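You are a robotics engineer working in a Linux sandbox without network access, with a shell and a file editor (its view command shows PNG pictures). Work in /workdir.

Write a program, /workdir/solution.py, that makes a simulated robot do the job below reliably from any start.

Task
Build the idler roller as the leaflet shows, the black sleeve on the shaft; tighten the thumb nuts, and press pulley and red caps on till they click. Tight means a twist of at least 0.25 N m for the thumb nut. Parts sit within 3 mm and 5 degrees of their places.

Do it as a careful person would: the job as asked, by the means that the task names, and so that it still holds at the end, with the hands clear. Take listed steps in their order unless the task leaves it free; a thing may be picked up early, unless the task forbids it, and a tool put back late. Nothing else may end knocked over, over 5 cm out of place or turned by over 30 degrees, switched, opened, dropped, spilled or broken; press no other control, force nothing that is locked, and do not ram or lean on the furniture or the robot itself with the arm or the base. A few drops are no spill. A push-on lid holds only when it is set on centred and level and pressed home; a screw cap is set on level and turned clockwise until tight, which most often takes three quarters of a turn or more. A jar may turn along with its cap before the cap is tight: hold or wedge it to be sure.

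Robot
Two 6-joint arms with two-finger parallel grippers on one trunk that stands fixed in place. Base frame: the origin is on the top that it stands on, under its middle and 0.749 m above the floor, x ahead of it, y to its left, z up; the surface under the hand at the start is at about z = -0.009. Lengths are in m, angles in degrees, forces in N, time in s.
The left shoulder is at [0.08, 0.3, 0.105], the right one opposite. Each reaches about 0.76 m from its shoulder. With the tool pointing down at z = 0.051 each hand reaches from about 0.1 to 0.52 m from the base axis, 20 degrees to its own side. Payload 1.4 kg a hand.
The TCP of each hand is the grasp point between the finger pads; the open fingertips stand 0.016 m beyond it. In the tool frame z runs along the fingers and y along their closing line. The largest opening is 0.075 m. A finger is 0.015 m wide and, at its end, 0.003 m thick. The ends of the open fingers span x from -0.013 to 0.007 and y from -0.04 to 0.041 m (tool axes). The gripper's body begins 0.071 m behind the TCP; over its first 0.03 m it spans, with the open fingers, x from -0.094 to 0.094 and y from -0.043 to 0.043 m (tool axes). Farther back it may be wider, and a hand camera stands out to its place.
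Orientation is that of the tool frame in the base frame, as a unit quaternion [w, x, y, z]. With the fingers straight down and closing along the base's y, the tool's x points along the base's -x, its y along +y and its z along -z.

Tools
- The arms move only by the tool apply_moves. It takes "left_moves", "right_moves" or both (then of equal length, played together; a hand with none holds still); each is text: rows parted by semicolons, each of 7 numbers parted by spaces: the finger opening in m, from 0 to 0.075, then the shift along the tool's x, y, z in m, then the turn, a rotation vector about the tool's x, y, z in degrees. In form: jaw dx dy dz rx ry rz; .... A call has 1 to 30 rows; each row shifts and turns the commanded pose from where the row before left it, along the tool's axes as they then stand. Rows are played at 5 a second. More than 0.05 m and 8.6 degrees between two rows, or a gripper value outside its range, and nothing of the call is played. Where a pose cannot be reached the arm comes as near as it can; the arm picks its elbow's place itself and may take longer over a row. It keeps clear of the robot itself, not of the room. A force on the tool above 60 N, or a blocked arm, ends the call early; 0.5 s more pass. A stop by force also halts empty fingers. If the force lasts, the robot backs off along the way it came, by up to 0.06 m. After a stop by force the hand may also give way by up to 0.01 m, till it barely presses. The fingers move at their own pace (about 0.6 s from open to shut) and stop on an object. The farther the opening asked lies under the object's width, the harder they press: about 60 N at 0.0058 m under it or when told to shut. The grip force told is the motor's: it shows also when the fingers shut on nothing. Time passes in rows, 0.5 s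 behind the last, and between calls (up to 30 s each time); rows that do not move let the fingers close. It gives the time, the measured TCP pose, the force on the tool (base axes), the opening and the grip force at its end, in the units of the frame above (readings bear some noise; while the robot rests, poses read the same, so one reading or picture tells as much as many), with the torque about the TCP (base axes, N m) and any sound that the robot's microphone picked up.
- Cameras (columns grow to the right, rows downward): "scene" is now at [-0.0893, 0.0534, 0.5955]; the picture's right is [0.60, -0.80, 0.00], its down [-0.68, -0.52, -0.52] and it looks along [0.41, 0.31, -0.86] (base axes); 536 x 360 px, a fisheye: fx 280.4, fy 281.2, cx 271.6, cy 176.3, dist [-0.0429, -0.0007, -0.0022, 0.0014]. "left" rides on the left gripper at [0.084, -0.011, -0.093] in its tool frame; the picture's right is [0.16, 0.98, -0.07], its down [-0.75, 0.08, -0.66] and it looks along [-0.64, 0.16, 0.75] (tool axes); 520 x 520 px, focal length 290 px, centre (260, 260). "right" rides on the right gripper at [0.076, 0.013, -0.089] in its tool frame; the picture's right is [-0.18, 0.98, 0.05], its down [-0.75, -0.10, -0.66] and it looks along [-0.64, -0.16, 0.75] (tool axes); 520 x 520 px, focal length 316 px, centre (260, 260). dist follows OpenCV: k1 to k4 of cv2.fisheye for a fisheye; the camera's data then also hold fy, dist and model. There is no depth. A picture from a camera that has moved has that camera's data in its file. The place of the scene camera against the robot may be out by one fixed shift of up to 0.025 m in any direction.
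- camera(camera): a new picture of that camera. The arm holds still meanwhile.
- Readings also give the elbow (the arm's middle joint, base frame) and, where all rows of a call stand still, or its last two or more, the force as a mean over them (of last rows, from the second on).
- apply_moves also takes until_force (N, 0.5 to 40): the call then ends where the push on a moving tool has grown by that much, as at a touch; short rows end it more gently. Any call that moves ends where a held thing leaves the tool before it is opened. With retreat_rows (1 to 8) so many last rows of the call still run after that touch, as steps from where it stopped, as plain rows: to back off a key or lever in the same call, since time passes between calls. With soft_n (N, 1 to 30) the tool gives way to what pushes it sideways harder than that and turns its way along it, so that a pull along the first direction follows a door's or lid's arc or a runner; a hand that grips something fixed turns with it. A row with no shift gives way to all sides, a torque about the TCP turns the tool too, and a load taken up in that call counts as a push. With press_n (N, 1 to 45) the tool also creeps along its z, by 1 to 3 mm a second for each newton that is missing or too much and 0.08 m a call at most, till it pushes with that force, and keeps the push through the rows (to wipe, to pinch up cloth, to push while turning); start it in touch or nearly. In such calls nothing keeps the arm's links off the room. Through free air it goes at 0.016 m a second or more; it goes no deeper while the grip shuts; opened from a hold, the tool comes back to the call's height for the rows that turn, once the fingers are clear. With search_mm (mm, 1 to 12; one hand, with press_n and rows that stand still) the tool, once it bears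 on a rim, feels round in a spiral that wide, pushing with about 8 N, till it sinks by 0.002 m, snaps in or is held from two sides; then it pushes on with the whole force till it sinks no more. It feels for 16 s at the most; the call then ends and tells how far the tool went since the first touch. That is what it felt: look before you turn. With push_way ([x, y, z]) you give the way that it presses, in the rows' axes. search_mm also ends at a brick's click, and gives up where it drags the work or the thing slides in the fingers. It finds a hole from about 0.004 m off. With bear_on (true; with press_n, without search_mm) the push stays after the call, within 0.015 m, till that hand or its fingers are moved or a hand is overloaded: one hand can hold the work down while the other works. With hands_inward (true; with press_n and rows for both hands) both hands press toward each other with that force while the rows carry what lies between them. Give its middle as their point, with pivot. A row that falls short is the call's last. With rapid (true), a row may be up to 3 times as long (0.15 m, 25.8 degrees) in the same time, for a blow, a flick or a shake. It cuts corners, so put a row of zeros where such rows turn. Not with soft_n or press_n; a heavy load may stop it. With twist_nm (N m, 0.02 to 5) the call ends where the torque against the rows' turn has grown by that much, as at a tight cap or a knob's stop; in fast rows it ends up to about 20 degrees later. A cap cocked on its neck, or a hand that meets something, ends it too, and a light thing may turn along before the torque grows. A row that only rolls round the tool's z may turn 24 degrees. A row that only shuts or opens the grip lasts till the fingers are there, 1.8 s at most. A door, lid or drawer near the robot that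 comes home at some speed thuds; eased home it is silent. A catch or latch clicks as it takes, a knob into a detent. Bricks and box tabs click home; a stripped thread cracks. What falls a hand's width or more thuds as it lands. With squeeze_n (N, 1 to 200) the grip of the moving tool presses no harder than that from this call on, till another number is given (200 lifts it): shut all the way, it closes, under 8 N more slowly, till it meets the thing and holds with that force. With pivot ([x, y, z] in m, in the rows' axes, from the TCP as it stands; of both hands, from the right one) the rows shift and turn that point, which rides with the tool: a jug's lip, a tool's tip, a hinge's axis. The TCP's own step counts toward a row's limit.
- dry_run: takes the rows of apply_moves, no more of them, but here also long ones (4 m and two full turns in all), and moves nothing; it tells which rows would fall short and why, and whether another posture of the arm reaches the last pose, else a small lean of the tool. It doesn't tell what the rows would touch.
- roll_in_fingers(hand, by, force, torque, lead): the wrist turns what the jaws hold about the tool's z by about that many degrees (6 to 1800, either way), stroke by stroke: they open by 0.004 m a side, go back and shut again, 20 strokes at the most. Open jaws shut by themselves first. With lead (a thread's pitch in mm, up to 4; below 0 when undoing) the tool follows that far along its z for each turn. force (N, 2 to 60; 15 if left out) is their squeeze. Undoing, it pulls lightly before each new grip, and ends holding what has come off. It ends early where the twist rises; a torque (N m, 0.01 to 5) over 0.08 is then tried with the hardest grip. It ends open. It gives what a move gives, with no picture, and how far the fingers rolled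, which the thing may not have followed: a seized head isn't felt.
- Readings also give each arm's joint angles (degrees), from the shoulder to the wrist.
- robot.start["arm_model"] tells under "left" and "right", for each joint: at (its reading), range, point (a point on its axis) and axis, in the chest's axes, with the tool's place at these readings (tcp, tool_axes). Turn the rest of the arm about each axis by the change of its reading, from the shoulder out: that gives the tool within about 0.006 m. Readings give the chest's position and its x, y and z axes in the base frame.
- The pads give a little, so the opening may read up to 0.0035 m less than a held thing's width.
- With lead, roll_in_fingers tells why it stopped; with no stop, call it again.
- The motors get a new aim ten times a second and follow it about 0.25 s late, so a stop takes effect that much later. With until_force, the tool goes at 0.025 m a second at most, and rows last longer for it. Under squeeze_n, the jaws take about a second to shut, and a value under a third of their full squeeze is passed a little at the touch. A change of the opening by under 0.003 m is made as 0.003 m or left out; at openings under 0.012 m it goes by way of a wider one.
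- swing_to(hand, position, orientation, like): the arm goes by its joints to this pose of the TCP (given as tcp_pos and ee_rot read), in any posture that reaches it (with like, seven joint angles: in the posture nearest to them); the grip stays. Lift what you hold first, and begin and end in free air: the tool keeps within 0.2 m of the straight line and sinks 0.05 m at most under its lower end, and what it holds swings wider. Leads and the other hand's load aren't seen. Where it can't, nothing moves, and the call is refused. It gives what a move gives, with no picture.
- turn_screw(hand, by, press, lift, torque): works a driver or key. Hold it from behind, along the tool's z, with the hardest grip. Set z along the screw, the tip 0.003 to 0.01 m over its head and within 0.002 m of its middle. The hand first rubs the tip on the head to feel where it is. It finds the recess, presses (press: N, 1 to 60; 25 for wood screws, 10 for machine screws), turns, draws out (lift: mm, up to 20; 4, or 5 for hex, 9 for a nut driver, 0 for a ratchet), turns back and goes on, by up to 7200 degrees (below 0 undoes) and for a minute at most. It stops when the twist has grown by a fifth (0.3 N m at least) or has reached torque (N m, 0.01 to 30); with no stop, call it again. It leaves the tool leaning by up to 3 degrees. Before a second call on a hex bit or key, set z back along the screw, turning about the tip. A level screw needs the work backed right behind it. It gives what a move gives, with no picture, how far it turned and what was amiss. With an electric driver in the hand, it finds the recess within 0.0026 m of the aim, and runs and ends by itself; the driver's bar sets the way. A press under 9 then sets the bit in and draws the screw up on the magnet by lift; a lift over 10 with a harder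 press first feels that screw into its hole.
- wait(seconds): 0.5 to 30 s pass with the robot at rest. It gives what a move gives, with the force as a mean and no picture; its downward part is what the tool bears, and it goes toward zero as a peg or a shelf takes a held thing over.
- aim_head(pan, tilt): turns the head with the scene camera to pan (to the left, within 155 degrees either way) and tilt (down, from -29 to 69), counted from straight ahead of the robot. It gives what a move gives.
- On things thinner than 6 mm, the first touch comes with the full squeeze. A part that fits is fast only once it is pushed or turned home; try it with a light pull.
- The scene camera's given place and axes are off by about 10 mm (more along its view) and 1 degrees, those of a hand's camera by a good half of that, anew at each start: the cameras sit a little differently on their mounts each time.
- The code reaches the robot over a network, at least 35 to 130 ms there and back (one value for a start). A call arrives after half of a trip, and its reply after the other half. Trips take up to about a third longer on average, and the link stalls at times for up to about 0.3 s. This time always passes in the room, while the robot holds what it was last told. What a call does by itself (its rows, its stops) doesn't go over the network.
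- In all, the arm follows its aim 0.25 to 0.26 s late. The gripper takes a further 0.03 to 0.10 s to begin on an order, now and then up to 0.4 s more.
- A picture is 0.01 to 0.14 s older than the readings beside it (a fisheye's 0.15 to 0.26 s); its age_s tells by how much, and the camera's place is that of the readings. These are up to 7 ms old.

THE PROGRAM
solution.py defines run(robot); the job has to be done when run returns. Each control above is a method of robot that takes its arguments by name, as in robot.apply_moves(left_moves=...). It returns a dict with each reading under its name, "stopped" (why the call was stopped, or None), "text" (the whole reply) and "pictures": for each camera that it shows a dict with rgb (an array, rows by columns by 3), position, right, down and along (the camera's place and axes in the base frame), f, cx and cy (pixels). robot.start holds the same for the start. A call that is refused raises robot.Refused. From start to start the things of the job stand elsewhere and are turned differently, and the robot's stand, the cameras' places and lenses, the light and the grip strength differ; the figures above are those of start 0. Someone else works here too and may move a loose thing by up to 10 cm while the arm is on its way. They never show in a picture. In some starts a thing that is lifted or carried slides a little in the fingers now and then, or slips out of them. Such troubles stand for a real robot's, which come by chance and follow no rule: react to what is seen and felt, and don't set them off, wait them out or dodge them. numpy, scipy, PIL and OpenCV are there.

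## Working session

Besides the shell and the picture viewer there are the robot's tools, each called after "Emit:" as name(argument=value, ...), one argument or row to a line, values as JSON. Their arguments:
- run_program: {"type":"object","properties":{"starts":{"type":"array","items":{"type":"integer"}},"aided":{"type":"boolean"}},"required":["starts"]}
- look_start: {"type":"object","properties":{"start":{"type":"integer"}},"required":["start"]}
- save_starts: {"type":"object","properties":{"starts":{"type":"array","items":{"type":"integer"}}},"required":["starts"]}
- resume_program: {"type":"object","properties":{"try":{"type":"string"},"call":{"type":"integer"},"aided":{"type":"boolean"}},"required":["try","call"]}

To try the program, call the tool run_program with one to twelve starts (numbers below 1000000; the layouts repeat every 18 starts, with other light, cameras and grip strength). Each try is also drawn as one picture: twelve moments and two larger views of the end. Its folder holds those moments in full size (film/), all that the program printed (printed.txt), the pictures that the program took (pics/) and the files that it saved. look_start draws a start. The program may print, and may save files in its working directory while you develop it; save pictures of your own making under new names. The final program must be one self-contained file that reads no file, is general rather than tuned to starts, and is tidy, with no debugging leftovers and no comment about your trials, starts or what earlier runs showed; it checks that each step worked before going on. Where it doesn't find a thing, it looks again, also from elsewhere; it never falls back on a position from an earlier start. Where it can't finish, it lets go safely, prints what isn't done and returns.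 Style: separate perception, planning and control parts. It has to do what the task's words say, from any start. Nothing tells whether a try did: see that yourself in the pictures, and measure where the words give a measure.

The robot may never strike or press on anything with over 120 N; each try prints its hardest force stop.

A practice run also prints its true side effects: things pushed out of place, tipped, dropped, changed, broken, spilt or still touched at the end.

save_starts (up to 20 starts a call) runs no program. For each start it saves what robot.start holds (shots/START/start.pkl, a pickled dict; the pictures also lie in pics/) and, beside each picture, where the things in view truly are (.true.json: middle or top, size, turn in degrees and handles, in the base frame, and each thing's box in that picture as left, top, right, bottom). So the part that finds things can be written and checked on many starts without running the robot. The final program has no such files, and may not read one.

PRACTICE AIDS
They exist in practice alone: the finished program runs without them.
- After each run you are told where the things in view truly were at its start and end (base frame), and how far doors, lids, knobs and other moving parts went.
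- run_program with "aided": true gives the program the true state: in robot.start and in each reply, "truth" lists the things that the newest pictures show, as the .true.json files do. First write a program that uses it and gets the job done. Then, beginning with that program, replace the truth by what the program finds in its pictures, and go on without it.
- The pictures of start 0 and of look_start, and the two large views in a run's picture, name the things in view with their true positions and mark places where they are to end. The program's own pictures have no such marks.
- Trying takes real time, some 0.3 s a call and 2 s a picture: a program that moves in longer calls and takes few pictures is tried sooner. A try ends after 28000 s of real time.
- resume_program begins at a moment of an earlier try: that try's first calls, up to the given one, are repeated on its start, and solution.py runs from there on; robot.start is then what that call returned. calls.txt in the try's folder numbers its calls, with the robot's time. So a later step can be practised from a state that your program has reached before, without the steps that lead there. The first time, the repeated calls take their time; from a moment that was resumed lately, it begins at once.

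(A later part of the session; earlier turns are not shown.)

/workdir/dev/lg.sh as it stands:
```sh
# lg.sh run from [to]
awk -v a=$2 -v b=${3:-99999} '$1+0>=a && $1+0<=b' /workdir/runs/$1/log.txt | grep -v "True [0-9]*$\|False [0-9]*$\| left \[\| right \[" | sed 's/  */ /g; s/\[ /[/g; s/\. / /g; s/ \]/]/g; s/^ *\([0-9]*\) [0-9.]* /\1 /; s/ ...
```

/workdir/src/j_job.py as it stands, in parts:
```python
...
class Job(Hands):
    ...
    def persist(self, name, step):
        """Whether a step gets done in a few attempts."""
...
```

Emit:
run_program(
  starts=[72,73,74,75,76,78,80,81,82,83,84,88],
  aided=true,
)

```text
start 72: the program ran to its end; ended at 1969 s after 1161 calls; force stops 0; side effects: none; picture: runs/054_start72/film.png
truly, at the start (base frame, m): bearing bed middle [0.358, 0.183, 0.019], turned -113.0 degrees; bearing shell middle [0.345, 0.482, 0.001], turned 80.0 degrees; bearing shell middle [0.32, 0.425, 0.001], turned -7.0 degrees; bearing shell middle [0.344, 0.379, 0.001], turned 172.0 degrees; idler shaft middle [0.486, 0.431, 0.009], turned -10.0 degrees; roller sleeve middle [0.429, 0.487, 0.013], turned -10.0 degrees; bearing cap middle [0.365, -0.065, 0.006], turned -115.0 degrees; bearing cap middle [0.339, -0.131, 0.006], turned -81.0 degrees; belt pulley middle [0.41, 0.386, 0.013], turned -10.0 degrees; nipple cap middle [0.313, -0.18, 0.001], turned -15.0 degrees; thumb nut middle [0.259, -0.026, 0.004], turned -122.0 degrees; thumb nut middle [0.241, -0.085, 0.004], turned 10.0 degrees; nipple cap middle [0.333, -0.218, 0.001], turned 136.0 degrees; thumb nut middle [0.219, -0.14, 0.004], turned -173.0 degrees; thumb nut middle [0.184, -0.203, 0.004], turned -82.0 degrees; idler shaft tray middle [0.407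, 0.443, 0.002], turned -100.0 degrees
truly, at the end (base frame, m): bearing bed middle [0.358, 0.183, 0.019], turned -113.0 degrees; bearing shell middle [0.379, 0.232, 0.017], turned 67.0 degrees; bearing shell middle [0.379, 0.231, 0.031], turned -112.0 degrees; bearing shell middle [0.337, 0.134, 0.031], turned 67.0 degrees; roller sleeve middle [0.358, 0.182, 0.023], turned -23.0 degrees; bearing cap middle [0.36, 0.073, 0.01], turned 146.0 degrees; bearing cap middle [0.338, 0.134, 0.036], turned 67.0 degrees; belt pulley middle [0.328, 0.111, 0.024], turned -23.0 degrees; thumb nut middle [0.259, -0.026, 0.004], turned -122.0 degrees; thumb nut middle [0.241, -0.085, 0.004], turned 10.0 degrees; thumb nut middle [0.219, -0.14, 0.004], turned -173.0 degrees; thumb nut middle [0.184, -0.203, 0.004], turned -82.0 degrees; idler roller leaflet middle [0.626, 0.136, 0.123], turned -102.0 degrees; idler cap tray middle [0.286, -0.131, -0.003], turned -105.0 degrees; idler shaft tray middle [0.407, 0.443, 0.002], turned -100.0 degrees

start 73: the program ran to its end; ended at 1892 s after 1367 calls; force stops 0; side effects: idler shaft is still touched; idler sleeve is still touched; picture: runs/054_start73/film.png
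truly, at the start (base frame, m): bearing bed middle [0.316, 0.326, 0.021], turned 106.0 degrees; bearing shell middle [0.116, 0.632, 0.002], turned 108.0 degrees; bearing shell middle [0.134, 0.576, 0.002], turned 108.0 degrees; bearing shell middle [0.134, 0.529, 0.002], turned -150.0 degrees; bearing shell middle [0.181, 0.473, 0.002], turned -113.0 degrees; idler shaft middle [0.292, 0.597, 0.01], turned 18.0 degrees; roller sleeve middle [0.211, 0.623, 0.015], turned -162.0 degrees; bearing cap middle [0.345, 0.04, 0.007], turned -100.0 degrees; bearing cap middle [0.377, -0.06, 0.007], turned 120.0 degrees; belt pulley middle [0.243, 0.517, 0.015], turned 18.0 degrees; nipple cap middle [0.376, -0.14, 0.001], turned 142.0 degrees; thumb nut middle [0.261, 0.014, 0.005], turned 112.0 degrees; thumb nut middle [0.284, -0.032, 0.005], turned -132.0 degrees; thumb nut middle [0.292, -0.098, 0.005], turned -164.0 degrees; thumb nut middle [0.296, -0.142, 0.005], turned -115.0 degrees; idler roller leaflet middle [0.558, 0.267, 0.123], turned -81.0 degrees
truly, at the end (base frame, m): bearing bed middle [0.316, 0.333, 0.021], turned 107.0 degrees; bearing shell middle [0.337, 0.28, 0.02], turned 107.0 degrees; bearing shell middle [0.299, 0.387, 0.019], turned 107.0 degrees; bearing shell middle [0.133, 0.529, 0.002], turned -150.0 degrees; idler shaft middle [0.318, 0.327, 0.026], turned 17.0 degrees; roller sleeve middle [0.352, 0.202, 0.012], turned -160.0 degrees; bearing cap middle [0.345, 0.04, 0.007], turned -100.0 degrees; bearing cap middle [0.377, -0.06, 0.007], turned 120.0 degrees; belt pulley middle [0.243, 0.517, 0.015], turned 18.0 degrees; thumb nut middle [0.262, 0.014, 0.005], turned 112.0 degrees; thumb nut middle [0.24, -0.082, 0.005], turned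 -122.0 degrees; thumb nut middle [0.292, -0.098, 0.005], turned -164.0 degrees; thumb nut middle [0.296, -0.142, 0.005], turned -115.0 degrees; idler shaft tray middle [0.212, 0.571, 0.003], turned -72.0 degrees; idler roller leaflet middle [0.558, 0.267, 0.123], turned -81.0 degrees; idler cap tray middle [0.33, -0.065, -0.002], turned -76.0 degrees

start 74: the program ran to its end; ended at 2285 s after 1397 calls; force stops 0; side effects: none; picture: runs/054_start74/film.png
truly, at the start (base frame, m): bearing bed middle [0.36, -0.157, 0.023], turned -102.0 degrees; bearing shell middle [0.218, 0.204, 0.006], turned 109.0 degrees; bearing shell middle [0.236, 0.153, 0.006], turned 109.0 degrees; bearing shell middle [0.263, 0.09, 0.006], turned -156.0 degrees; bearing shell middle [0.288, 0.047, 0.006], turned -51.0 degrees; idler shaft middle [0.382, 0.177, 0.013], turned 19.0 degrees; roller sleeve middle [0.306, 0.199, 0.018], turned -161.0 degrees; bearing cap middle [0.472, -0.395, 0.011], turned -72.0 degrees; bearing cap middle [0.478, -0.44, 0.011], turned -64.0 degrees; belt pulley middle [0.338, 0.102, 0.017], turned 19.0 degrees; nipple cap middle [0.442, -0.561, 0.005], turned -150.0 degrees; thumb nut middle [0.345, -0.417, 0.008], turned -102.0 degrees; thumb nut middle [0.357, -0.479, 0.008], turned -137.0 degrees; nipple cap middle [0.51, -0.54, 0.005], turned -162.0 degrees; thumb nut middle [0.361, -0.514, 0.008], turned 96.0 degrees; thumb nut middle [0.385, -0.555, 0.008], turned 85.0 degrees
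truly, at the end (base frame, m): bearing bed middle [0.381, -0.2, 0.023], turned -103.0 degrees; bearing shell middle [0.392, -0.149, 0.021], turned 77.0 degrees; bearing shell middle [0.369, -0.251, 0.021], turned -103.0 degrees; bearing shell middle [0.392, -0.149, 0.035], turned -103.0 degrees; bearing shell middle [0.369, -0.251, 0.035], turned -103.0 degrees; idler shaft middle [0.38, -0.205, 0.028], turned -13.0 degrees; roller sleeve middle [0.381, -0.201, 0.027], turned 167.0 degrees; bearing cap middle [0.392, -0.149, 0.04], turned -103.0 degrees; bearing cap middle [0.369, -0.252, 0.04], turned -103.0 degrees; belt pulley middle [0.364, -0.275, 0.028], turned -13.0 degrees; nipple cap middle [0.369, -0.252, 0.051], turned 115.0 degrees; thumb nut middle [0.394, -0.257, 0.049], turned -31.0 degrees; thumb nut middle [0.418, -0.155, 0.049], turned -131.0 degrees; nipple cap middle [0.392, -0.149, 0.051], turned -145.0 degrees; thumb nut middle [0.344, -0.245, 0.049], turned 163.0 degrees; thumb nut middle [0.367, -0.143, 0.049], turned 143.0 degrees

start 75: the program ran to its end; ended at 2316 s after 1513 calls; force stops 0; side effects: idler pulley is still touched; picture: runs/054_start75/film.png
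truly, at the start (base frame, m): bearing bed middle [0.276, 0.097, 0.026], turned -83.0 degrees; bearing shell middle [0.227, 0.342, 0.009], turned -143.0 degrees; bearing shell middle [0.236, 0.299, 0.009], turned 33.0 degrees; idler shaft middle [0.374, 0.372, 0.016], turned -3.0 degrees; roller sleeve middle [0.312, 0.421, 0.021], turned 177.0 degrees; bearing cap middle [0.357, -0.149, 0.014], turned -35.0 degrees; bearing cap middle [0.365, -0.218, 0.014], turned 114.0 degrees; belt pulley middle [0.304, 0.319, 0.021], turned -3.0 degrees; nipple cap middle [0.351, -0.29, 0.009], turned -134.0 degrees; thumb nut middle [0.241, -0.15, 0.012], turned -171.0 degrees; thumb nut middle [0.261, -0.209, 0.012], turned -86.0 degrees; nipple cap middle [0.429, -0.268, 0.009], turned 6.0 degrees; thumb nut middle [0.269, -0.272, 0.012], turned -3.0 degrees; thumb nut middle [0.254, -0.35, 0.012], turned -164.0 degrees; idler cap tray middle [0.324, -0.246, 0.006], turned -81.0 degrees; idler shaft tray middle [0.295, 0.375, 0.01], turned -93.0 degrees
truly, at the end (base frame, m): bearing bed middle [0.276, 0.097, 0.026], turned -83.0 degrees; bearing shell middle [0.283, 0.045, 0.024], turned 97.0 degrees; bearing shell middle [0.266, 0.149, 0.025], turned 97.0 degrees; bearing shell middle [0.227, 0.342, 0.009], turned -143.0 degrees; bearing shell middle [0.236, 0.299, 0.009], turned 33.0 degrees; idler shaft middle [0.276, 0.096, 0.031], turned -173.0 degrees; roller sleeve middle [0.263, 0.097, 0.019], turned 7.0 degrees; bearing cap middle [0.357, -0.149, 0.014], turned -35.0 degrees; bearing cap middle [0.365, -0.218, 0.014], turned 114.0 degrees; belt pulley middle [0.281, -0.004, 0.025], turned 6.0 degrees; thumb nut middle [0.241, -0.15, 0.012], turned -171.0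 degrees; thumb nut middle [0.261, -0.209, 0.012], turned -86.0 degrees; thumb nut middle [0.269, -0.272, 0.012], turned -3.0 degrees; thumb nut middle [0.254, -0.35, 0.012], turned -164.0 degrees; idler shaft tray middle [0.295, 0.375, 0.01], turned -93.0 degrees; idler cap tray middle [0.324, -0.246, 0.006], turned -81.0 degrees

start 76: the program ran to its end; ended at 2192 s after 1295 calls; force stops 0; side effects: none; picture: runs/054_start76/film.png
truly, at the start (base frame, m): bearing bed middle [0.328, 0.081, 0.028], turned -95.0 degrees; bearing shell middle [0.284, 0.44, 0.008], turned 92.0 degrees; bearing shell middle [0.285, 0.381, 0.008], turned 92.0 degrees; bearing shell middle [0.282, 0.33, 0.009], turned 114.0 degrees; bearing shell middle [0.271, 0.269, 0.009], turned 67.0 degrees; idler shaft middle [0.448, 0.357, 0.016], turned -178.0 degrees; roller sleeve middle [0.374, 0.405, 0.021], turned 2.0 degrees; bearing cap middle [0.378, -0.202, 0.014], turned 43.0 degrees; bearing cap middle [0.353, -0.271, 0.014], turned -150.0 degrees; belt pulley middle [0.376, 0.292, 0.021], turned 2.0 degrees; nipple cap middle [0.327, -0.334, 0.007], turned -38.0 degrees; thumb nut middle [0.268, -0.171, 0.011], turned 73.0 degrees; thumb nut middle [0.274, -0.232, 0.011], turned 124.0 degrees; nipple cap middle [0.41, -0.33, 0.007], turned -151.0 degrees; thumb nut middle [0.267, -0.299, 0.011], turned 73.0 degrees; thumb nut middle [0.256, -0.363, 0.011], turned -113.0 degrees
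truly, at the end (base frame, m): bearing bed middle [0.328, 0.081, 0.028], turned -95.0 degrees; roller sleeve middle [0.328, 0.079, 0.032], turned -5.0 degrees; bearing cap middle [0.333, 0.138, 0.046], turned -95.0 degrees; bearing cap middle [0.323, 0.023, 0.046], turned 85.0 degrees; belt pulley middle [0.321, -0.004, 0.033], turned 175.0 degrees; thumb nut middle [0.352, 0.021, 0.056], turned -64.0 degrees; thumb nut middle [0.295, 0.025, 0.056], turned 105.0 degrees; thumb nut middle [0.361, 0.136, 0.056], turned 123.0 degrees; thumb nut middle [0.236, 0.028, 0.008], turned -77.0 degrees; idler cap tray middle [0.318, -0.283, 0.004], turned -95.0 degrees

start 78: the program ran to its end; ended at 2977 s after 1854 calls; force stops 0; side effects: idler dust1 is still touched; picture: runs/054_start78/film.png
truly, at the start (base frame, m): bearing bed middle [0.365, 0.018, 0.023], turned -117.0 degrees; bearing shell middle [0.406, 0.475, 0.005], turned 69.0 degrees; bearing shell middle [0.386, 0.424, 0.005], turned 69.0 degrees; bearing shell middle [0.379, 0.38, 0.005], turned 170.0 degrees; bearing shell middle [0.325, 0.339, 0.005], turned -102.0 degrees; idler shaft middle [0.514, 0.345, 0.012], turned -21.0 degrees; roller sleeve middle [0.469, 0.412, 0.017], turned -21.0 degrees; bearing cap middle [0.36, -0.187, 0.01], turned -70.0 degrees; bearing cap middle [0.352, -0.239, 0.01], turned 124.0 degrees; belt pulley middle [0.43, 0.317, 0.017], turned -21.0 degrees; thumb nut middle [0.256, -0.129, 0.008], turned -76.0 degrees; thumb nut middle [0.267, -0.167, 0.008], turned -125.0 degrees; nipple cap middle [0.373, -0.321, 0.005], turned 9.0 degrees; thumb nut middle [0.235, -0.239, 0.008], turned -77.0 degrees; thumb nut middle [0.238, -0.287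, 0.008], turned 149.0 degrees; idler shaft tray middle [0.439, 0.374, 0.006], turned -111.0 degrees
truly, at the end (base frame, m): bearing bed middle [0.364, 0.017, 0.023], turned -116.0 degrees; bearing shell middle [0.341, -0.031, 0.021], turned 64.0 degrees; bearing shell middle [0.387, 0.065, 0.021], turned 64.0 degrees; bearing shell middle [0.388, 0.065, 0.035], turned 64.0 degrees; bearing shell middle [0.341, -0.031, 0.035], turned 64.0 degrees; idler shaft middle [0.362, 0.013, 0.027], turned 154.0 degrees; roller sleeve middle [0.364, 0.017, 0.027], turned -26.0 degrees; bearing cap middle [0.387, 0.064, 0.04], turned 64.0 degrees; bearing cap middle [0.34, -0.031, 0.04], turned -116.0 degrees; belt pulley middle [0.33, -0.052, 0.027], turned 154.0 degrees; thumb nut middle [0.317, -0.019, 0.049], turned 71.0 degrees; thumb nut middle [0.364, -0.042, 0.049], turned -157.0 degrees; nipple cap middle [0.39, 0.062, 0.058], turned -115.0 degrees; thumb nut middle [0.411, 0.053, 0.049], turned -134.0 degrees; thumb nut middle [0.364, 0.077, 0.049], turned -8.0 degrees; idler roller leaflet middle [0.588, -0.135, 0.127], turned -100.0 degrees

start 80: the program ran to its end; ended at 2350 s after 1498 calls; force stops 0; side effects: none; picture: runs/054_start80/film.png
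truly, at the start (base frame, m): bearing bed middle [0.3, 0.084, 0.025], turned -90.0 degrees; bearing shell middle [0.238, 0.415, 0.007], turned 95.0 degrees; bearing shell middle [0.231, 0.367, 0.007], turned -153.0 degrees; bearing shell middle [0.259, 0.305, 0.007], turned -6.0 degrees; idler shaft middle [0.393, 0.401, 0.015], turned 5.0 degrees; roller sleeve middle [0.322, 0.443, 0.019], turned -175.0 degrees; bearing cap middle [0.39, -0.19, 0.012], turned 44.0 degrees; bearing cap middle [0.377, -0.274, 0.012], turned -126.0 degrees; belt pulley middle [0.329, 0.336, 0.019], turned 5.0 degrees; nipple cap middle [0.352, -0.316, 0.006], turned -104.0 degrees; thumb nut middle [0.328, -0.148, 0.01], turned 164.0 degrees; thumb nut middle [0.296, -0.209, 0.01], turned 166.0 degrees; nipple cap middle [0.378, -0.336, 0.006], turned 92.0 degrees; thumb nut middle [0.281, -0.265, 0.01], turned -167.0 degrees; thumb nut middle [0.264, -0.339, 0.01], turned -18.0 degrees; idler cap tray middle [0.338, -0.268, 0.003], turned -106.0 degrees
truly, at the end (base frame, m): bearing bed middle [0.299, 0.082, 0.025], turned -90.0 degrees; bearing shell middle [0.299, 0.137, 0.023], turned 90.0 degrees; bearing shell middle [0.299, 0.137, 0.038], turned -90.0 degrees; idler shaft middle [0.299, 0.077, 0.03], turned -180.0 degrees; roller sleeve middle [0.299, 0.082, 0.03], turned 0.0 degrees; bearing cap middle [0.299, 0.137, 0.043], turned -90.0 degrees; bearing cap middle [0.299, 0.027, 0.043], turned -90.0 degrees; belt pulley middle [0.3, 0.001, 0.03], turned 0.0 degrees; thumb nut middle [0.272, 0.137, 0.053], turned -131.0 degrees; thumb nut middle [0.327, 0.027, 0.053], turned 162.0 degrees; thumb nut middle [0.272, 0.027, 0.053], turned -71.0 degrees; thumb nut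 middle [0.326, 0.137, 0.053], turned 61.0 degrees; idler shaft tray middle [0.312, 0.393, 0.008], turned -85.0 degrees; idler cap tray middle [0.339, -0.268, 0.003], turned -106.0 degrees

start 81: the program ran to its end; ended at 993 s after 646 calls; force stops 0; side effects: none; picture: runs/054_start81/film.png
truly, at the start (base frame, m): bearing bed middle [0.38, 0.138, 0.02], turned -119.0 degrees; bearing shell middle [0.554, 0.485, 0.003], turned 57.0 degrees; bearing shell middle [0.524, 0.439, 0.003], turned 57.0 degrees; bearing shell middle [0.499, 0.378, 0.003], turned 27.0 degrees; bearing shell middle [0.456, 0.349, 0.003], turned 4.0 degrees; idler shaft middle [0.632, 0.337, 0.01], turned -34.0 degrees; roller sleeve middle [0.603, 0.411, 0.015], turned -34.0 degrees; bearing cap middle [0.333, -0.046, 0.008], turned -139.0 degrees; bearing cap middle [0.291, -0.095, 0.008], turned -161.0 degrees; belt pulley middle [0.545, 0.326, 0.015], turned -33.0 degrees; thumb nut middle [0.232, 0.009, 0.006], turned 5.0 degrees; thumb nut middle [0.181, -0.025, 0.006], turned -8.0 degrees; nipple cap middle [0.248, -0.151, 0.003], turned -145.0 degrees; thumb nut middle [0.149, -0.062, 0.006], turned -13.0 degrees; thumb nut middle [0.147, -0.099, 0.006], turned -24.0 degrees; idler shaft tray middle [0.565, 0.379, 0.004], turned -123.0 degrees
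truly, at the end (base frame, m): bearing bed middle [0.38, 0.138, 0.02], turned -119.0 degrees; bearing shell middle [0.554, 0.485, 0.003], turned 56.0 degrees; bearing shell middle [0.357, 0.09, 0.019], turned 61.0 degrees; bearing shell middle [0.405, 0.184, 0.018], turned -119.0 degrees; bearing shell middle [0.456, 0.349, 0.003], turned 4.0 degrees; idler shaft middle [0.377, 0.133, 0.025], turned 151.0 degrees; roller sleeve middle [0.103, 0.057, 0.004], turned 180.0 degrees; bearing cap middle [0.333, -0.046, 0.008], turned -139.0 degrees; bearing cap middle [0.291, -0.095, 0.008], turned -161.0 degrees; belt pulley middle [0.545, 0.326, 0.015], turned -34.0 degrees; thumb nut middle [0.232, 0.009, 0.006], turned 6.0 degrees; thumb nut middle [0.181, -0.025, 0.006], turned -8.0 degrees; thumb nut middle [0.149, -0.062, 0.006], turned -13.0 degrees; thumb nut middle [0.147, -0.099, 0.006], turned -24.0 degrees; idler cap tray middle [0.232, -0.075, 0.0], turned -128.0 degrees; idler shaft tray middle [0.565, 0.379, 0.004], turned -124.0 degrees

start 82: the program ran to its end; ended at 2217 s after 1401 calls; force stops 0; side effects: none; picture: runs/054_start82/film.png
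truly, at the start (base frame, m): bearing bed middle [0.302, 0.182, 0.021], turned -90.0 degrees; bearing shell middle [0.19, 0.532, 0.004], turned 74.0 degrees; bearing shell middle [0.215, 0.471, 0.004], turned 88.0 degrees; bearing shell middle [0.197, 0.428, 0.004], turned 78.0 degrees; bearing shell middle [0.189, 0.372, 0.004], turned 138.0 degrees; idler shaft middle [0.359, 0.439, 0.011], turned -2.0 degrees; roller sleeve middle [0.296, 0.487, 0.016], turned -2.0 degrees; bearing cap middle [0.402, -0.078, 0.009], turned 146.0 degrees; bearing cap middle [0.407, -0.136, 0.009], turned -52.0 degrees; belt pulley middle [0.291, 0.385, 0.016], turned -2.0 degrees; nipple cap middle [0.402, -0.209, 0.003], turned -179.0 degrees; thumb nut middle [0.3, -0.1, 0.007], turned 54.0 degrees; thumb nut middle [0.311, -0.135, 0.007], turned 135.0 degrees; nipple cap middle [0.478, -0.196, 0.003], turned -57.0 degrees; thumb nut middle [0.329, -0.18, 0.007], turned -26.0 degrees; thumb nut middle [0.336, -0.23, 0.007], turned -5.0 degrees
truly, at the end (base frame, m): bearing bed middle [0.301, 0.182, 0.021], turned -90.0 degrees; bearing shell middle [0.301, 0.234, 0.019], turned -90.0 degrees; bearing shell middle [0.301, 0.129, 0.019], turned 90.0 degrees; bearing shell middle [0.301, 0.129, 0.033], turned 90.0 degrees; bearing shell middle [0.301, 0.234, 0.033], turned 90.0 degrees; idler shaft middle [0.301, 0.177, 0.026], turned 0.0 degrees; roller sleeve middle [0.301, 0.181, 0.026], turned 0.0 degrees; bearing cap middle [0.3, 0.234, 0.038], turned -90.0 degrees; bearing cap middle [0.301, 0.129, 0.038], turned 90.0 degrees; belt pulley middle [0.301, 0.105, 0.026], turned -180.0 degrees; nipple cap middle [0.301, 0.129, 0.049], turned -67.0 degrees; thumb nut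 middle [0.327, 0.129, 0.047], turned 178.0 degrees; thumb nut middle [0.275, 0.234, 0.047], turned 149.0 degrees; nipple cap middle [0.3, 0.234, 0.049], turned -9.0 degrees; thumb nut middle [0.327, 0.234, 0.047], turned 47.0 degrees; thumb nut middle [0.275, 0.129, 0.047], turned 48.0 degrees

start 83: the program ran to its end; ended at 1661 s after 1292 calls; force stops 0; side effects: idler shell2 is still touched; picture: runs/054_start83/film.png
truly, at the start (base frame, m): bearing bed middle [0.368, -0.191, 0.022], turned 105.0 degrees; bearing shell middle [0.245, 0.204, 0.004], turned 93.0 degrees; bearing shell middle [0.248, 0.148, 0.004], turned 93.0 degrees; bearing shell middle [0.23, 0.098, 0.004], turned 165.0 degrees; bearing shell middle [0.27, 0.039, 0.004], turned -131.0 degrees; idler shaft middle [0.4, 0.13, 0.011], turned 3.0 degrees; roller sleeve middle [0.331, 0.173, 0.016], turned 3.0 degrees; bearing cap middle [0.398, -0.428, 0.009], turned -141.0 degrees; bearing cap middle [0.357, -0.486, 0.009], turned -72.0 degrees; belt pulley middle [0.336, 0.068, 0.016], turned 3.0 degrees; nipple cap middle [0.352, -0.543, 0.003], turned 15.0 degrees; thumb nut middle [0.292, -0.431, 0.006], turned -119.0 degrees; thumb nut middle [0.274, -0.467, 0.006], turned 35.0 degrees; nipple cap middle [0.39, -0.573, 0.003], turned -32.0 degrees; thumb nut middle [0.286, -0.508, 0.006], turned 105.0 degrees; thumb nut middle [0.288, -0.554, 0.006], turned -41.0 degrees
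truly, at the end (base frame, m): bearing bed middle [0.368, -0.191, 0.022], turned 105.0 degrees; bearing shell middle [0.354, -0.138, 0.02], turned -75.0 degrees; bearing shell middle [0.382, -0.243, 0.02], turned -75.0 degrees; bearing shell middle [0.381, -0.236, 0.045], turned -75.0 degrees; idler shaft middle [0.369, -0.195, 0.026], turned 15.0 degrees; roller sleeve middle [0.368, -0.189, 0.026], turned -165.0 degrees; bearing cap middle [0.398, -0.428, 0.009], turned -141.0 degrees; bearing cap middle [0.357, -0.486, 0.009], turned -72.0 degrees; belt pulley middle [0.388, -0.266, 0.026], turned 15.0 degrees; thumb nut middle [0.292, -0.431, 0.006], turned -119.0 degrees; thumb nut middle [0.288, -0.554, 0.006], turned -41.0 degrees; idler roller leaflet middle [0.592, -0.296, 0.126], turned -88.0 degrees; idler cap tray middle [0.33, -0.493, -0.001], turned -97.0 degrees; idler shaft tray middle [0.32, 0.109, 0.005], turned -87.0 degrees

start 84: the program ran to its end; ended at 2386 s after 1479 calls; force stops 0; side effects: idler nut2 was turned back after it was tightened; picture: runs/054_start84/film.png
truly, at the start (base frame, m): bearing bed middle [0.243, -0.221, 0.025], turned -107.0 degrees; bearing shell middle [0.168, 0.14, 0.008], turned 84.0 degrees; bearing shell middle [0.195, 0.088, 0.007], turned 94.0 degrees; bearing shell middle [0.177, 0.04, 0.008], turned 67.0 degrees; bearing shell middle [0.22, -0.016, 0.008], turned -173.0 degrees; idler shaft middle [0.343, 0.072, 0.015], turned 4.0 degrees; roller sleeve middle [0.274, 0.113, 0.019], turned 4.0 degrees; belt pulley middle [0.28, 0.011, 0.019], turned 4.0 degrees; thumb nut middle [0.186, -0.473, 0.01], turned 63.0 degrees; thumb nut middle [0.178, -0.527, 0.01],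 turned 162.0 degrees; thumb nut middle [0.147, -0.614, 0.01], turned -49.0 degrees; idler roller leaflet middle [0.505, -0.395, 0.13], turned -94.0 degrees; idler shaft tray middle [0.264, 0.066, 0.008], turned -86.0 degrees; idler cap tray middle [0.23, -0.522, 0.003], turned -99.0 degrees
truly, at the end (base frame, m): bearing bed middle [0.203, -0.25, 0.025], turned -122.0 degrees; bearing shell middle [0.231, -0.206, 0.023], turned 58.0 degrees; bearing shell middle [0.175, -0.295, 0.037], turned 58.0 degrees; bearing shell middle [0.231, -0.206, 0.037], turned -122.0 degrees; idler shaft middle [0.2, -0.254, 0.03], turned 148.0 degrees; roller sleeve middle [0.202, -0.251, 0.029], turned 148.0 degrees; bearing cap middle [0.23, -0.205, 0.042], turned 58.0 degrees; bearing cap middle [0.175, -0.295, 0.042], turned -122.0 degrees; belt pulley middle [0.162, -0.316, 0.03], turned 148.0 degrees; nipple cap middle [0.175, -0.295, 0.053], turned -71.0 degrees; thumb nut middle [0.209, -0.191, 0.051], turned 170.0 degrees; thumb nut middle [0.153, -0.281, 0.051], turned -157.0 degrees; nipple cap middle [0.285, -0.591, 0.007], turned -119.0 degrees; thumb nut middle [0.197, -0.308, 0.051], turned -137.0 degrees; thumb nut middle [0.253, -0.219, 0.051], turned 3.0 degrees; idler shaft tray middle [0.265, 0.066, 0.008], turned -86.0 degrees

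start 88: the program ran to its end; ended at 438 s after 284 calls; force stops 0; side effects: none; picture: runs/054_start88/film.png
truly, at the start (base frame, m): bearing bed middle [0.384, 0.113, 0.026], turned -148.0 degrees; bearing shell middle [0.596, 0.433, 0.007], turned 47.0 degrees; bearing shell middle [0.556, 0.391, 0.007], turned 47.0 degrees; bearing shell middle [0.519, 0.324, 0.007], turned 110.0 degrees; bearing shell middle [0.465, 0.307, 0.007], turned -31.0 degrees; idler shaft middle [0.651, 0.265, 0.015], turned -43.0 degrees; roller sleeve middle [0.633, 0.347, 0.02], turned -43.0 degrees; bearing cap middle [0.248, -0.085, 0.012], turned 68.0 degrees; bearing cap middle [0.22, -0.14, 0.012], turned -128.0 degrees; belt pulley middle [0.558, 0.269, 0.02], turned -43.0 degrees; thumb nut middle [0.193, -0.029, 0.01], turned 19.0 degrees; thumb nut middle [0.169, -0.056, 0.01], turned 64.0 degrees; thumb nut middle [0.124, -0.105, 0.01], turned -65.0 degrees; thumb nut middle [0.079, -0.165, 0.01], turned -35.0 degrees; idler shaft tray middle [0.589, 0.321, 0.008], turned -133.0 degrees; idler cap tray middle [0.185, -0.119, 0.003], turned -129.0 degrees
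truly, at the end (base frame, m): bearing bed middle [0.384, 0.113, 0.026], turned -148.0 degrees; bearing shell middle [0.431, 0.142, 0.023], turned 32.0 degrees; bearing shell middle [0.337, 0.083, 0.023], turned 32.0 degrees; bearing shell middle [0.52, 0.325, 0.007], turned 110.0 degrees; bearing shell middle [0.465, 0.307, 0.007], turned -31.0 degrees; idler shaft middle [0.651, 0.265, 0.015], turned -43.0 degrees; roller sleeve middle [0.634, 0.347, 0.02], turned -43.0 degrees; bearing cap middle [0.248, -0.085, 0.012], turned 68.0 degrees; bearing cap middle [0.22, -0.14, 0.012], turned -128.0 degrees; belt pulley middle [0.559, 0.269, 0.02], turned -43.0 degrees; thumb nut middle [0.193, -0.029, 0.01], turned 19.0 degrees; thumb nut middle [0.169, -0.056, 0.01], turned 64.0 degrees; thumb nut middle [0.124, -0.105, 0.01], turned -65.0 degrees; thumb nut middle [0.079, -0.165, 0.01], turned -35.0 degrees; idler cap tray middle [0.185, -0.119, 0.003], turned -129.0 degrees; idler shaft tray middle [0.59, 0.321, 0.008], turned -133.0 degrees
```

```bash
cd /workdir; cat dev/sum.sh; cat > dev/s2.sh <<'EOF'
W=${W:-210} sh /workdir/dev/sum.sh $1 | grep -v " LEG\|heard: snap\|torque grew" | sed 's/PRINT Trouble with//; s/ < persist.*//; s/:[0-9]* </ </g; s/:[0-9]*$//; s/  */ /g'
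EOF
sh dev/s2.sh 054
```

```text
# sum.sh runprefix : steps and troubles
for d in /workdir/runs/$1*; do echo "--- $(basename $d)"; grep -a "${G:-PRINT}\|PRINT\|   at \|LEG\|CRASH\|Error\|END\|>>\|REFUSED" $d/log.txt | sed 's/  */ /g; s/\[ /[/g; s/\. / /g; s/\.\]/]/g; s/^ *\([0-9]*\) [0-9.]* /\1 /' | cut -c1-${W:-200}; done
--- 054_start72
224 the sleeve: the fingers do not get round the sleeve.
224 at take < fetch < thread < slide_on_sleeve
253 >> apply_moves {} stopped in row 7 (right hand): the held thing left the tool; the commanded pose is now the measured one
253 the sleeve: stopped in row 7 (right hand): the held thing left the tool; the commanded pose is now the measured one.
253 at call < call < play < play < follow < travel < bring < fetch < thread < slide_on_sleeve
449 >> apply_moves {} the right forearm leant on something, up to 6 N
477 pressing the pulley home: the pulley did not click.
477 at press_pulley
631 >> apply_moves {} stopped in row 13 (left hand): the held thing left the tool; the commanded pose is now the measured one
631 the right bearing cap: stopped in row 13 (left hand): the held thing left the tool; the commanded pose is now the measured one.
631 at call < call < play < play < follow < travel < bring < fetch < set_on_cap
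819 the right bearing cap: the cap does not go down on the shell.
819 at set_on_cap
945 the left bearing cap: no hand can bring a bearing cap to its place.
945 at fetch < set_on_cap
969 the left bearing cap: no hand can bring a bearing cap to its place.
969 at fetch < set_on_cap
993 the left bearing cap: no hand can bring a bearing cap to its place.
993 at fetch < set_on_cap
1003 the left bearing cap: no hand can bring a bearing cap to its place.
1003 at fetch < set_on_cap
1019 the left bearing cap: no hand can bring a bearing cap to its place.
1019 at fetch < set_on_cap
1058 the left bearing cap: no hand can bring a bearing cap to its place.
1058 at fetch < set_on_cap
1096 the left bearing cap: no hand can bring a bearing cap to its place.
1096 at fetch < set_on_cap
1161 the left bearing cap: no bearing cap is to be seen.
1161 at fetch < set_on_cap
1161 END cpu 125.12
--- 054_start73
176 LOWLEG sleeve [202 625 16] left [5] [120 -30 4]
205 LOWLEG sleeve [104 -34 5] right [25] None
330 the sleeve: the sleeve does not go onto the shaft.
330 at thread < slide_on_sleeve
354 LOWLEG sleeve [104 -35 5] right [25] None
462 the sleeve: the sleeve does not go onto the shaft.
462 at thread < slide_on_sleeve
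487 LOWLEG sleeve [104 -31 5] left [5] [210 120 5]
511 LOWLEG sleeve [190 121 5] right [35] None
608 the sleeve: the sleeve does not go onto the shaft.
608 at thread < slide_on_sleeve
631 LOWLEG sleeve [191 124 5] right [4] [120 60 5]
665 LOWLEG sleeve [125 60 5] right [1] None
783 the sleeve: the sleeve does not go onto the shaft.
783 at thread < slide_on_sleeve
808 LOWLEG sleeve [122 59 5] left [5] [210 120 5]
830 LOWLEG sleeve [204 119 5] right [35] None
905 the sleeve: the sleeve does not go onto the shaft.
905 at thread < slide_on_sleeve
928 LOWLEG sleeve [204 123 5] left [7] [120 60 5]
952 LOWLEG sleeve [119 61 5] right [1] None
1057 the sleeve: the sleeve does not go onto the shaft.
1057 at thread < slide_on_sleeve
1082 LOWLEG sleeve [128 63 5] right [1] None
1200 the sleeve: the sleeve does not go onto the shaft.
1200 at thread < slide_on_sleeve
1225 LOWLEG sleeve [128 63 5] right [5] [210 120 5]
1253 LOWLEG sleeve [193 120 5] right [35] None
1367 the sleeve: the sleeve does not go onto the shaft.
1367 at thread < slide_on_sleeve
1367 END cpu 180.61
--- 054_start74
105 the right lower shell: the fingers do not get round the shell.
105 at take < fetch < lay_lower_shell
745 the far right thumb nut: the fingers missed the thumb nut.
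745 at grip < screw_on_nut
1123 the far left thumb nut: the nut is not seen on its stud.
1123 at screw_on_nut
1136 the far left thumb nut: the nut is not seen on its stud.
1136 at screw_on_nut
1397 PRINT The idler roller is built.
1397 END cpu 91.91
--- 054_start75
277 the sleeve: the sleeve does not go onto the shaft.
277 at thread < slide_on_sleeve
371 the sleeve: the sleeve does not go onto the shaft.
371 at thread < slide_on_sleeve
467 the sleeve: the sleeve does not go onto the shaft.
467 at thread < slide_on_sleeve
592 the sleeve: the sleeve does not go onto the shaft.
592 at thread < slide_on_sleeve
905 setting on the pulley: the pulley does not go onto the shaft.
905 at thread < set_on_pulley
991 setting on the pulley: the pulley does not go onto the shaft.
991 at thread < set_on_pulley
1078 setting on the pulley: the pulley does not go onto the shaft.
1078 at thread < set_on_pulley
1129 setting on the pulley: the shaft is not seen at its place.
1129 at touch < behind_head < thread < set_on_pulley
1243 setting on the pulley: the pulley does not go onto the shaft.
1243 at thread < set_on_pulley
1295 setting on the pulley: the shaft is not seen at its place.
1295 at touch < behind_head < thread < set_on_pulley
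1388 setting on the pulley: the pulley does not go onto the shaft.
1388 at thread < set_on_pulley
1513 setting on the pulley: the pulley does not go onto the shaft.
1513 at thread < set_on_pulley
1513 END cpu 166.47
--- 054_start76
189 >> apply_moves {} stopped in row 30 (left hand): the held thing left the tool; the commanded pose is now the measured one
189 the sleeve: stopped in row 30 (left hand): the held thing left the tool; the commanded pose is now the measured one.
189 at call < call < play < play < follow < travel < bring < fetch < thread < slide_on_sleeve
771 the near right thumb nut: the thumb nut is not where it was.
771 at see < take < fetch < screw_on_nut
957 >> apply_moves {} stopped in row 5 (left hand): the held thing left the tool; the commanded pose is now the measured one
957 the far left thumb nut: stopped in row 5 (left hand): the held thing left the tool; the commanded pose is now the measured one.
957 at call < call < play < play < follow < glide < lift < take < fetch < screw_on_nut
1154 LOWLEG thumb nut [338 162 10] left [10] [123 -30 -1]
1159 the near left thumb nut: the thumb nut is not where it was.
1159 at see < take < fetch < screw_on_nut
1174 the near left thumb nut: no hand can bring a thumb nut to its place.
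1174 at fetch < screw_on_nut
1215 the near left thumb nut: no hand can bring a thumb nut to its place.
1215 at fetch < screw_on_nut
1240 the near left thumb nut: the thumb nut is not where it was.
1240 at see < take < fetch < screw_on_nut
1262 LOWLEG thumb nut [175 859 11] left [10] [153 30 -0]
1268 the near left thumb nut: the thumb nut is not where it was.
1268 at see < take < fetch < screw_on_nut
1278 the near left thumb nut: no hand can bring a thumb nut to its place.
1278 at fetch < screw_on_nut
1286 the near left thumb nut: no hand can bring a thumb nut to its place.
1286 at fetch < screw_on_nut
1295 the near left thumb nut: no hand can bring a thumb nut to its place.
1295 at fetch < screw_on_nut
1295 END cpu 182.19
--- 054_start78
1394 setting on the left red cap: the red cap is not where it was.
1394 at see < take < fetch < set_on_red_cap
1413 setting on the left red cap: the red cap is not where it was.
1413 at see < take < fetch < set_on_red_cap
1509 setting on the left red cap: the red cap does not go onto its nipple.
1509 at set_on_red_cap
1604 setting on the left red cap: the red cap does not go onto its nipple.
1604 at set_on_red_cap
1667 setting on the left red cap: the red cap does not go onto its nipple.
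1667 at set_on_red_cap
1726 setting on the left red cap: the red cap does not go onto its nipple.
1726 at set_on_red_cap
1790 setting on the left red cap: the red cap does not go onto its nipple.
1790 at set_on_red_cap
1854 setting on the left red cap: the red cap does not go onto its nipple.
1854 at set_on_red_cap
1854 END cpu 170.79
--- 054_start80
573 the left bearing cap: the cap does not go onto the studs.
573 at set_on_cap
613 the left bearing cap: the fingers do not get round the bearing cap.
613 at take < fetch < set_on_cap
1498 PRINT The idler roller is built.
1498 END cpu 126.57
--- 054_start81
140 the left lower shell: the shell is not where it was.
140 at see < set_down < fetch < lay_lower_shell
251 the sleeve: the sleeve is not where it was.
251 at see < take < fetch < thread < slide_on_sleeve
284 the sleeve: the fingers do not get round the sleeve.
284 at take < fetch < thread < slide_on_sleeve
321 the sleeve: no free way for the right arm.
321 at route < travel < take < fetch < thread < slide_on_sleeve
428 the sleeve: the sleeve does not go onto the shaft.
428 at thread < slide_on_sleeve
481 the sleeve: no free way for the right arm.
481 at route < travel < take < fetch < thread < slide_on_sleeve
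582 the sleeve: the sleeve does not go onto the shaft.
582 at thread < slide_on_sleeve
638 the sleeve: no free way for the right arm.
638 at route < travel < take < fetch < thread < slide_on_sleeve
646 the sleeve: no free way for the right arm.
646 at route < travel < take < fetch < thread < slide_on_sleeve
646 END cpu 126.37
--- 054_start82
1401 PRINT The idler roller is built.
1401 END cpu 118.52
--- 054_start83
97 the right lower shell: the shell is not where it was.
97 at see < take < fetch < lay_lower_shell
163 >> apply_moves {} stopped in row 5 (left hand): the held thing left the tool; the commanded pose is now the measured one
163 the left lower shell: stopped in row 5 (left hand): the held thing left the tool; the commanded pose is now the measured one.
163 at call < call < play < play < follow < travel < bring < fetch < lay_lower_shell
197 the left lower shell: the fingers do not get round the shell.
197 at take < fetch < lay_lower_shell
530 >> apply_moves {} stopped in row 1 (right hand): the held thing left the tool; the commanded pose is now the measured one
530 the right upper shell: stopped in row 1 (right hand): the held thing left the tool; the commanded pose is now the measured one.
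530 at call < call < play < relax < release < leave < lay_upper_shell
792 the right upper shell: the shell does not go down on the shaft.
792 at lay_upper_shell
825 >> apply_moves {} stopped in row 8 (right hand): the held thing left the tool; the commanded pose is now the measured one
825 the right upper shell: stopped in row 8 (right hand): the held thing left the tool; the commanded pose is now the measured one.
825 at call < call < play < play < follow < travel < bring < fetch < lay_upper_shell
834 LOWLEG shell [321 15 7] right [33] None
1001 the right upper shell: the shell does not go down on the shaft.
1001 at lay_upper_shell
1017 the right upper shell: the shell is not where it was.
1017 at see < set_down < free_hands
1028 LOWLEG shell [317 -4 2] right [33] None
1048 the right upper shell: the fingers do not get round the shell.
1048 at take < fetch < lay_upper_shell
1071 the right upper shell: the shell sits badly in the fingers.
1071 at bring < fetch < lay_upper_shell
1292 the right upper shell: the shell cannot be lined up.
1292 at align < hover < lay_upper_shell
1292 END cpu 90.61
--- 054_start84
344 >> apply_moves {} right hand out of reach, approached as far as the arm can: row 13 (row 13: the arm would meet the robot's body; short by 0.001 m and 3.0 degrees)
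344 pressing the pulley home: a pose was out of reach.
344 at call < call < play < play < follow < travel < touch < press_pulley
417 >> apply_moves {} left hand out of reach, approached as far as the arm can: row 1 (row 1: the arm would meet the robot's body; short by 0.003 m and 0.0 degrees)
417 the right upper shell: a pose was out of reach.
417 at call < call < play < play < follow < sink < set_down < fetch < lay_upper_shell
1332 setting on the right red cap: the red cap does not sit at its place.
1332 at confirm < leave < set_on_red_cap
1344 >> apply_moves {} the right upper arm leant on something, up to 6 N
1354 setting on the right red cap: the bed is not to be seen.
1354 at check_bed
1377 setting on the right red cap: the bed is not to be seen.
1377 at check_bed
1400 setting on the right red cap: the bed is not to be seen.
1400 at check_bed
1422 setting on the right red cap: the bed is not to be seen.
1422 at check_bed
1442 >> apply_moves {} the right upper arm leant on something, up to 8 N | heard: thud
1444 setting on the right red cap: the bed is not to be seen.
1444 at check_bed
1461 setting on the right red cap: the bed is not to be seen.
1461 at check_bed
1479 setting on the right red cap: the bed is not to be seen.
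1479 at check_bed
1479 END cpu 104.18
--- 054_start88
134 the left lower shell: the fingers do not get round the shell.
134 at take < fetch < lay_lower_shell
210 the shaft: no hand can bring a shaft to its place.
210 at fetch < lay_shaft
219 the shaft: no hand can bring a shaft to its place.
219 at fetch < lay_shaft
227 the shaft: no hand can bring a shaft to its place.
227 at fetch < lay_shaft
239 the shaft: no hand can bring a shaft to its place.
239 at fetch < lay_shaft
252 the shaft: no hand can bring a shaft to its place.
252 at fetch < lay_shaft
263 the shaft: no hand can bring a shaft to its place.
263 at fetch < lay_shaft
274 the shaft: no hand can bring a shaft to its place.
274 at fetch < lay_shaft
284 the shaft: no hand can bring a shaft to its place.
284 at fetch < lay_shaft
284 END cpu 40.0
```

```bash
cd /workdir && W=150 sh dev/lg.sh 054_start75 195 277 | grep -v " bed ok" | cut -c1-150 | head -70
```

```text
196 sleeve s0.88 v0.74 [0 -0 -0 -0 0 0.1] m0
196 sleeve s0.89 v0.73 [0 -0 -0 -0.1 0 0.1] m0
200 settle True 3 [-1.4 0.1 0.3 0.5 -0.2 0.1]
205 sleeve s0.90 v1.00 [-4.9 -0.4 -1.1 0.1 0 0.1] m7
212 sleeve s0.91 v1.00 [0.4 2.3 0.1 -0.2 0.1 -0.3] m1
213 sleeve s0.91 v1.00 [0 0 -0 -0.2 0 0] m0
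215 sleeve s0.87 v1.00 [0.2 0.1 0 -0.1 -0 0.2] m1
215 settle True 0 [-1.1 0.1 -1.2 -0.3 -0.2 -0.2]
217 sleeve s0.78 v1.00 [-0.2 -0.6 0.5 -0.4 0 -0] m2
219 settle True 2 [-0.2 0.5 0 -0.5 0.3 0.2]
220 grip 21.4 22.22 [-0.1 0 -0 0 0 0]
222 sleeve s0.84 v0.74 [-0.2 -0.6 0.6 -0.7 -0 -0.3] m1
222 sleeve s0.85 v0.75 [-0.2 -0.9 0.9 -0.9 -0 -0.3] m0
225 bed s0.78 v0.46 [-1.2 1.5 0.3 0.1 -0 0.1] m1
225 sleeve s0.81 v0.75 [0 -0.4 0.3 -0.1 -0 -0.1] m1
225 sleeve s0.85 v0.76 [0.1 -1.1 0.8 -0.3 -0 -0.1] m0
227 bed s0.81 v0.38 [0.3 -0.5 -0.1 -0 0 -0.1] m1
227 sleeve s0.81 v0.76 [-0 0 0 0.1 0 0] m0
227 sleeve s0.80 v0.77 [-0 0.1 -0 0.1 0 0] m0
231 bed s0.77 v0.80 [0.7 1.4 -0.2 0.3 0.2 -0.1] m5
231 shaft s0.47 v0.84 [1.9 -1.5 -2.4 -0 0 0] m4
231 measure True shaft [-21.1 0.1 32.4]
231 TRUTH shaft [-21.2 -0.4 35] -148.0 94 belief [-21.1 0.1 32.4]
233 bed s0.79 v0.79 [-0.2 0.4 0.3 0.1 -0.1 -0.1] m2
233 shaft s0.63 v0.83 [-3.8 19.5 3.5 -0.4 -0 0.9] m37
233 measure True shaft [-35.3 0.2 32.4]
233 TRUTH shaft [-21.2 -0.4 35] -148.0 94 belief [-35.3 0.2 32.4]
235 bed s0.80 v0.79 [-0.1 -0.8 0.6 0.1 0.1 -0.2] m5
235 shaft s0.59 v0.87 [-2.3 6.3 3.7 -0.4 -0 0.8] m28
235 measure True shaft [-36.3 0.3 32.5]
235 TRUTH shaft [-21.2 -0.4 35] -148.0 94 belief [-36.3 0.3 32.5]
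235 settle True 0 [0.1 -0.6 0.5 0.2 0 -0.1]
237 bed s0.76 v0.34 [-0.6 0 -0.3 0.1 0 0] m1
237 sleeve s0.79 v0.76 [0 -0.1 0 0.1 0 -0] m0
237 sleeve s0.78 v0.77 [0 -0.2 0.1 0.1 0 -0] m0
242 settle True 5 [0 0.5 0.5 -0 0.3 0.2]
243 bed s0.76 v0.35 [0.1 0.3 0.3 0.1 0.1 -0.1] m2
243 sleeve s0.78 v0.77 [-0 -0 0 0 0 -0.] m0
243 sleeve s0.78 v0.77 [-0 -0.2 0.1 0 0 0] m0
243 TRUTH sleeve [107.9 0.9 31] 10.0 91 belief [109.1 0.5 32.1]
244 settle True 1 [-0.8 -0.1 0.6 0.5 -0.1 0.3]
245 settle True 1 [-0.4 0.8 0.3 0.7 0.3 0.8]
246 settle True 1 [0.6 0.1 0.5 0.9 0.2 0.7]
248 settle True 2 [0.2 -0.5 0.9 1 0.2 0.9]
250 settle True 2 [0 0 0.1 1 0.6 1.2]
252 settle True 2 [-0.1 -0.7 -0.5 1.2 0.6 1.2]
254 settle True 2 [0.4 -0.9 -0.5 1.2 0.3 1.3]
256 settle True 2 [0.6 0.2 -0.1 1.6 -0.1 1.3]
257 ramp ('r', [115.9, 0.8, 24.5]) ('l', [-73.7, -2.3, 33.1]) [-1 3 1.] [-1 -4 -1.]
258 ramp ('r', [116.2, 0.4, 24.4]) [-1 4 1.] [2 -3 -1.]
259 ramp ('r', [116.2, 0.4, 24.4]) [-1 3 -0.] [-1 -3 -0.]
260 ramp ('r', [116.1, 0.5, 24.2]) [-1 3 1.] [-2 -6 -0.]
261 ramp ('r', [116.1, 0.6, 24.3]) [-0 4 0.] [-1 -3 -2.]
262 ramp ('r', [116.0, 0.6, 24.6]) [-2 3 1.] [-1 -4 -1.]
263 ramp ('r', [116.2, 0.4, 24.6]) [-1 4 0.] [3 -3 -1.]
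264 ramp ('r', [116.6, -4.5, 24.2]) [-0 3 0.] [1 -3 -0.]
265 ramp ('r', [116.3, -3.7, 24.3]) [-1 4 1.] [-1 -4 -1.]
266 ramp ('r', [115.0, -0.7, 24.5]) [-2 3 -0.] [-2 -5 -0.]
267 ramp ('r', [115.8, 3.3, 24.9]) [-1 3 1.] [-1 -4 -2.]
268 ramp ('r', [116.5, -2.7, 24.4]) [-1 2 -0.] [2 -3 -2.]
269 ramp ('r', [116.1, -1.3, 24.5]) [-2 3 0.] [0 -4 -2.]
270 ramp ('r', [117.0, -1.9, 20.0]) [-0 3 -0.] [0 -3 0.]
271 ramp ('r', [116.8, -1.4, 20.3]) [-1 3 0.] [3 -2 -2.]
272 ramp ('r', [116.5, -1.1, 20.4]) [-2 4 -0.] [1 -2 -1.]
273 ramp ('r', [116.1, 0.0, 22.2]) [-1 4 -0.] [1 -5 -4.]
274 ramp ('r', [115.7, 0.5, 25.3]) [-1 4 0.] [-0 -4 -5.]
275 ramp ('r', [117.2, -12.3, 23.3]) [-1 3 1.] [4 -2 -1.]
277 PRINT Trouble with the sleeve: the sleeve does not go onto the shaft.
277 at thread:2498 < slide_on_sleeve:2513 < persist:2397
```

```bash
cd /workdir && W=150 sh dev/lg.sh 054_start75 118 178 | grep -v " bed s\| shell s0\|settle" | cut -c1-150 | head -50; python dev/show.py 054_start75 3 400 135:bed:1 166:bed:1 231:bed:1
```

```text
121 measure True shell [52.2 0.2 32.6]
121 TRUTH shell [52.3 -0.4 26] 98.0 1 belief [52.2 0.2 25.7]
121 == RESULT 1 True she[52.3 -0.4 26]/1 bed [0.276, 0.097, 0.026] -83.0
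121 == CHECKPOINT the right lower shell cpu 18.1
121 == STEP 2 the left lower shell
134 grip 27.2 28.21 [0.8 0 0.4 0 0 0]
141 TRUTH shell [-51.4 0.3 39] 98.0 1 belief [-51.5 0.9 38.9]
142 lower True [-0.3 -0.1 -0.7 -0.8 0.8 0.3]
146 measure True shell [-53.2 0.5 31.7]
146 TRUTH shell [-52.5 -0.6 25] 97.0 0 belief [-53.2 0.8 24.8]
146 == RESULT 2 True she[52.3 -0.4 26]/0 she[-52.5 -0.6 25]/0 bed [0.276, 0.097, 0.026] -83.0
146 == CHECKPOINT the left lower shell cpu 20.06
146 == STEP 3 the shaft
149 shaft s0.64 v0.91 [-8.7 2.9 -4.4 2 24.1 2.2] m16
149 BETTER shaft 0.64 [-0 -6 -5 5 -0 -1.]
149 shaft s0.63 v0.88 [-0.1 6.5 -7 -0.4 -4 0.6] m2
150 shaft s0.61 v0.89 [-0.5 2.5 -4.5 -0.3 -2.7 0.1] m1
152 shaft s0.68 v0.89 [-0 -2 3.1 -0.2 -2.7 -0.2] m2
155 shaft s0.69 v0.89 [0.5 -2.2 4 -0.2 -3.2 -0.1] m3
158 grip 12.5 12.99 [-0.2 0 -0.6 0 0 0]
160 shaft s0.60 v0.60 [-0.3 -0.4 0.4 0.5 -0 0.2] m1
160 shaft s0.64 v0.61 [-0.1 0.1 3.1 -1.8 0.1 0.3] m1
163 shaft s0.61 v0.61 [-0.1 0 0.4 0.4 -0.1 0.3] m3
163 shaft s0.61 v0.57 [-0.4 1.8 1 0.4 0 0.4] m1
165 shaft s0.62 v0.60 [-0 0.1 0.2 0.1 0 0.1] m0
165 shaft s0.67 v0.58 [-0.4 2.3 0.8 0.1 0 0.1] m1
170 shaft s0.67 v0.58 [-0 0.1 0.2 0.1 0 0] m0
170 shaft s0.70 v0.55 [-0.3 1.6 0.6 -0.2 -0 -0] m0
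170 TRUTH shaft [-21.1 0.6 42] -129.0 94 belief [-17.8 0.7 44.8]
173 ramp ('l', [-17.9, -0.8, 25.1]) [-2 1 5.] [2 -1 1.]
173 lower False [0.3 -0.9 4.3 -0.2 0 0.1]
177 shaft s0.90 v0.78 [-0.3 1.9 2.3 -0.5 -0.1 0.3] m0
177 measure True shaft [-19.1 0.1 32.7]
177 TRUTH shaft [-21.2 -0.4 35] -148.0 94 belief [-19.1 0.1 32.7]
177 == RESULT 3 True she[52.5 0.6 26]/3 she[-52.5 -0.6 26]/1 sha[-21.2 -0.4 35]/94 bed [0.276, 0.097, 0.026] -83.0
177 == CHECKPOINT the shaft cpu 22.93
177 == STEP 4 the sleeve
```

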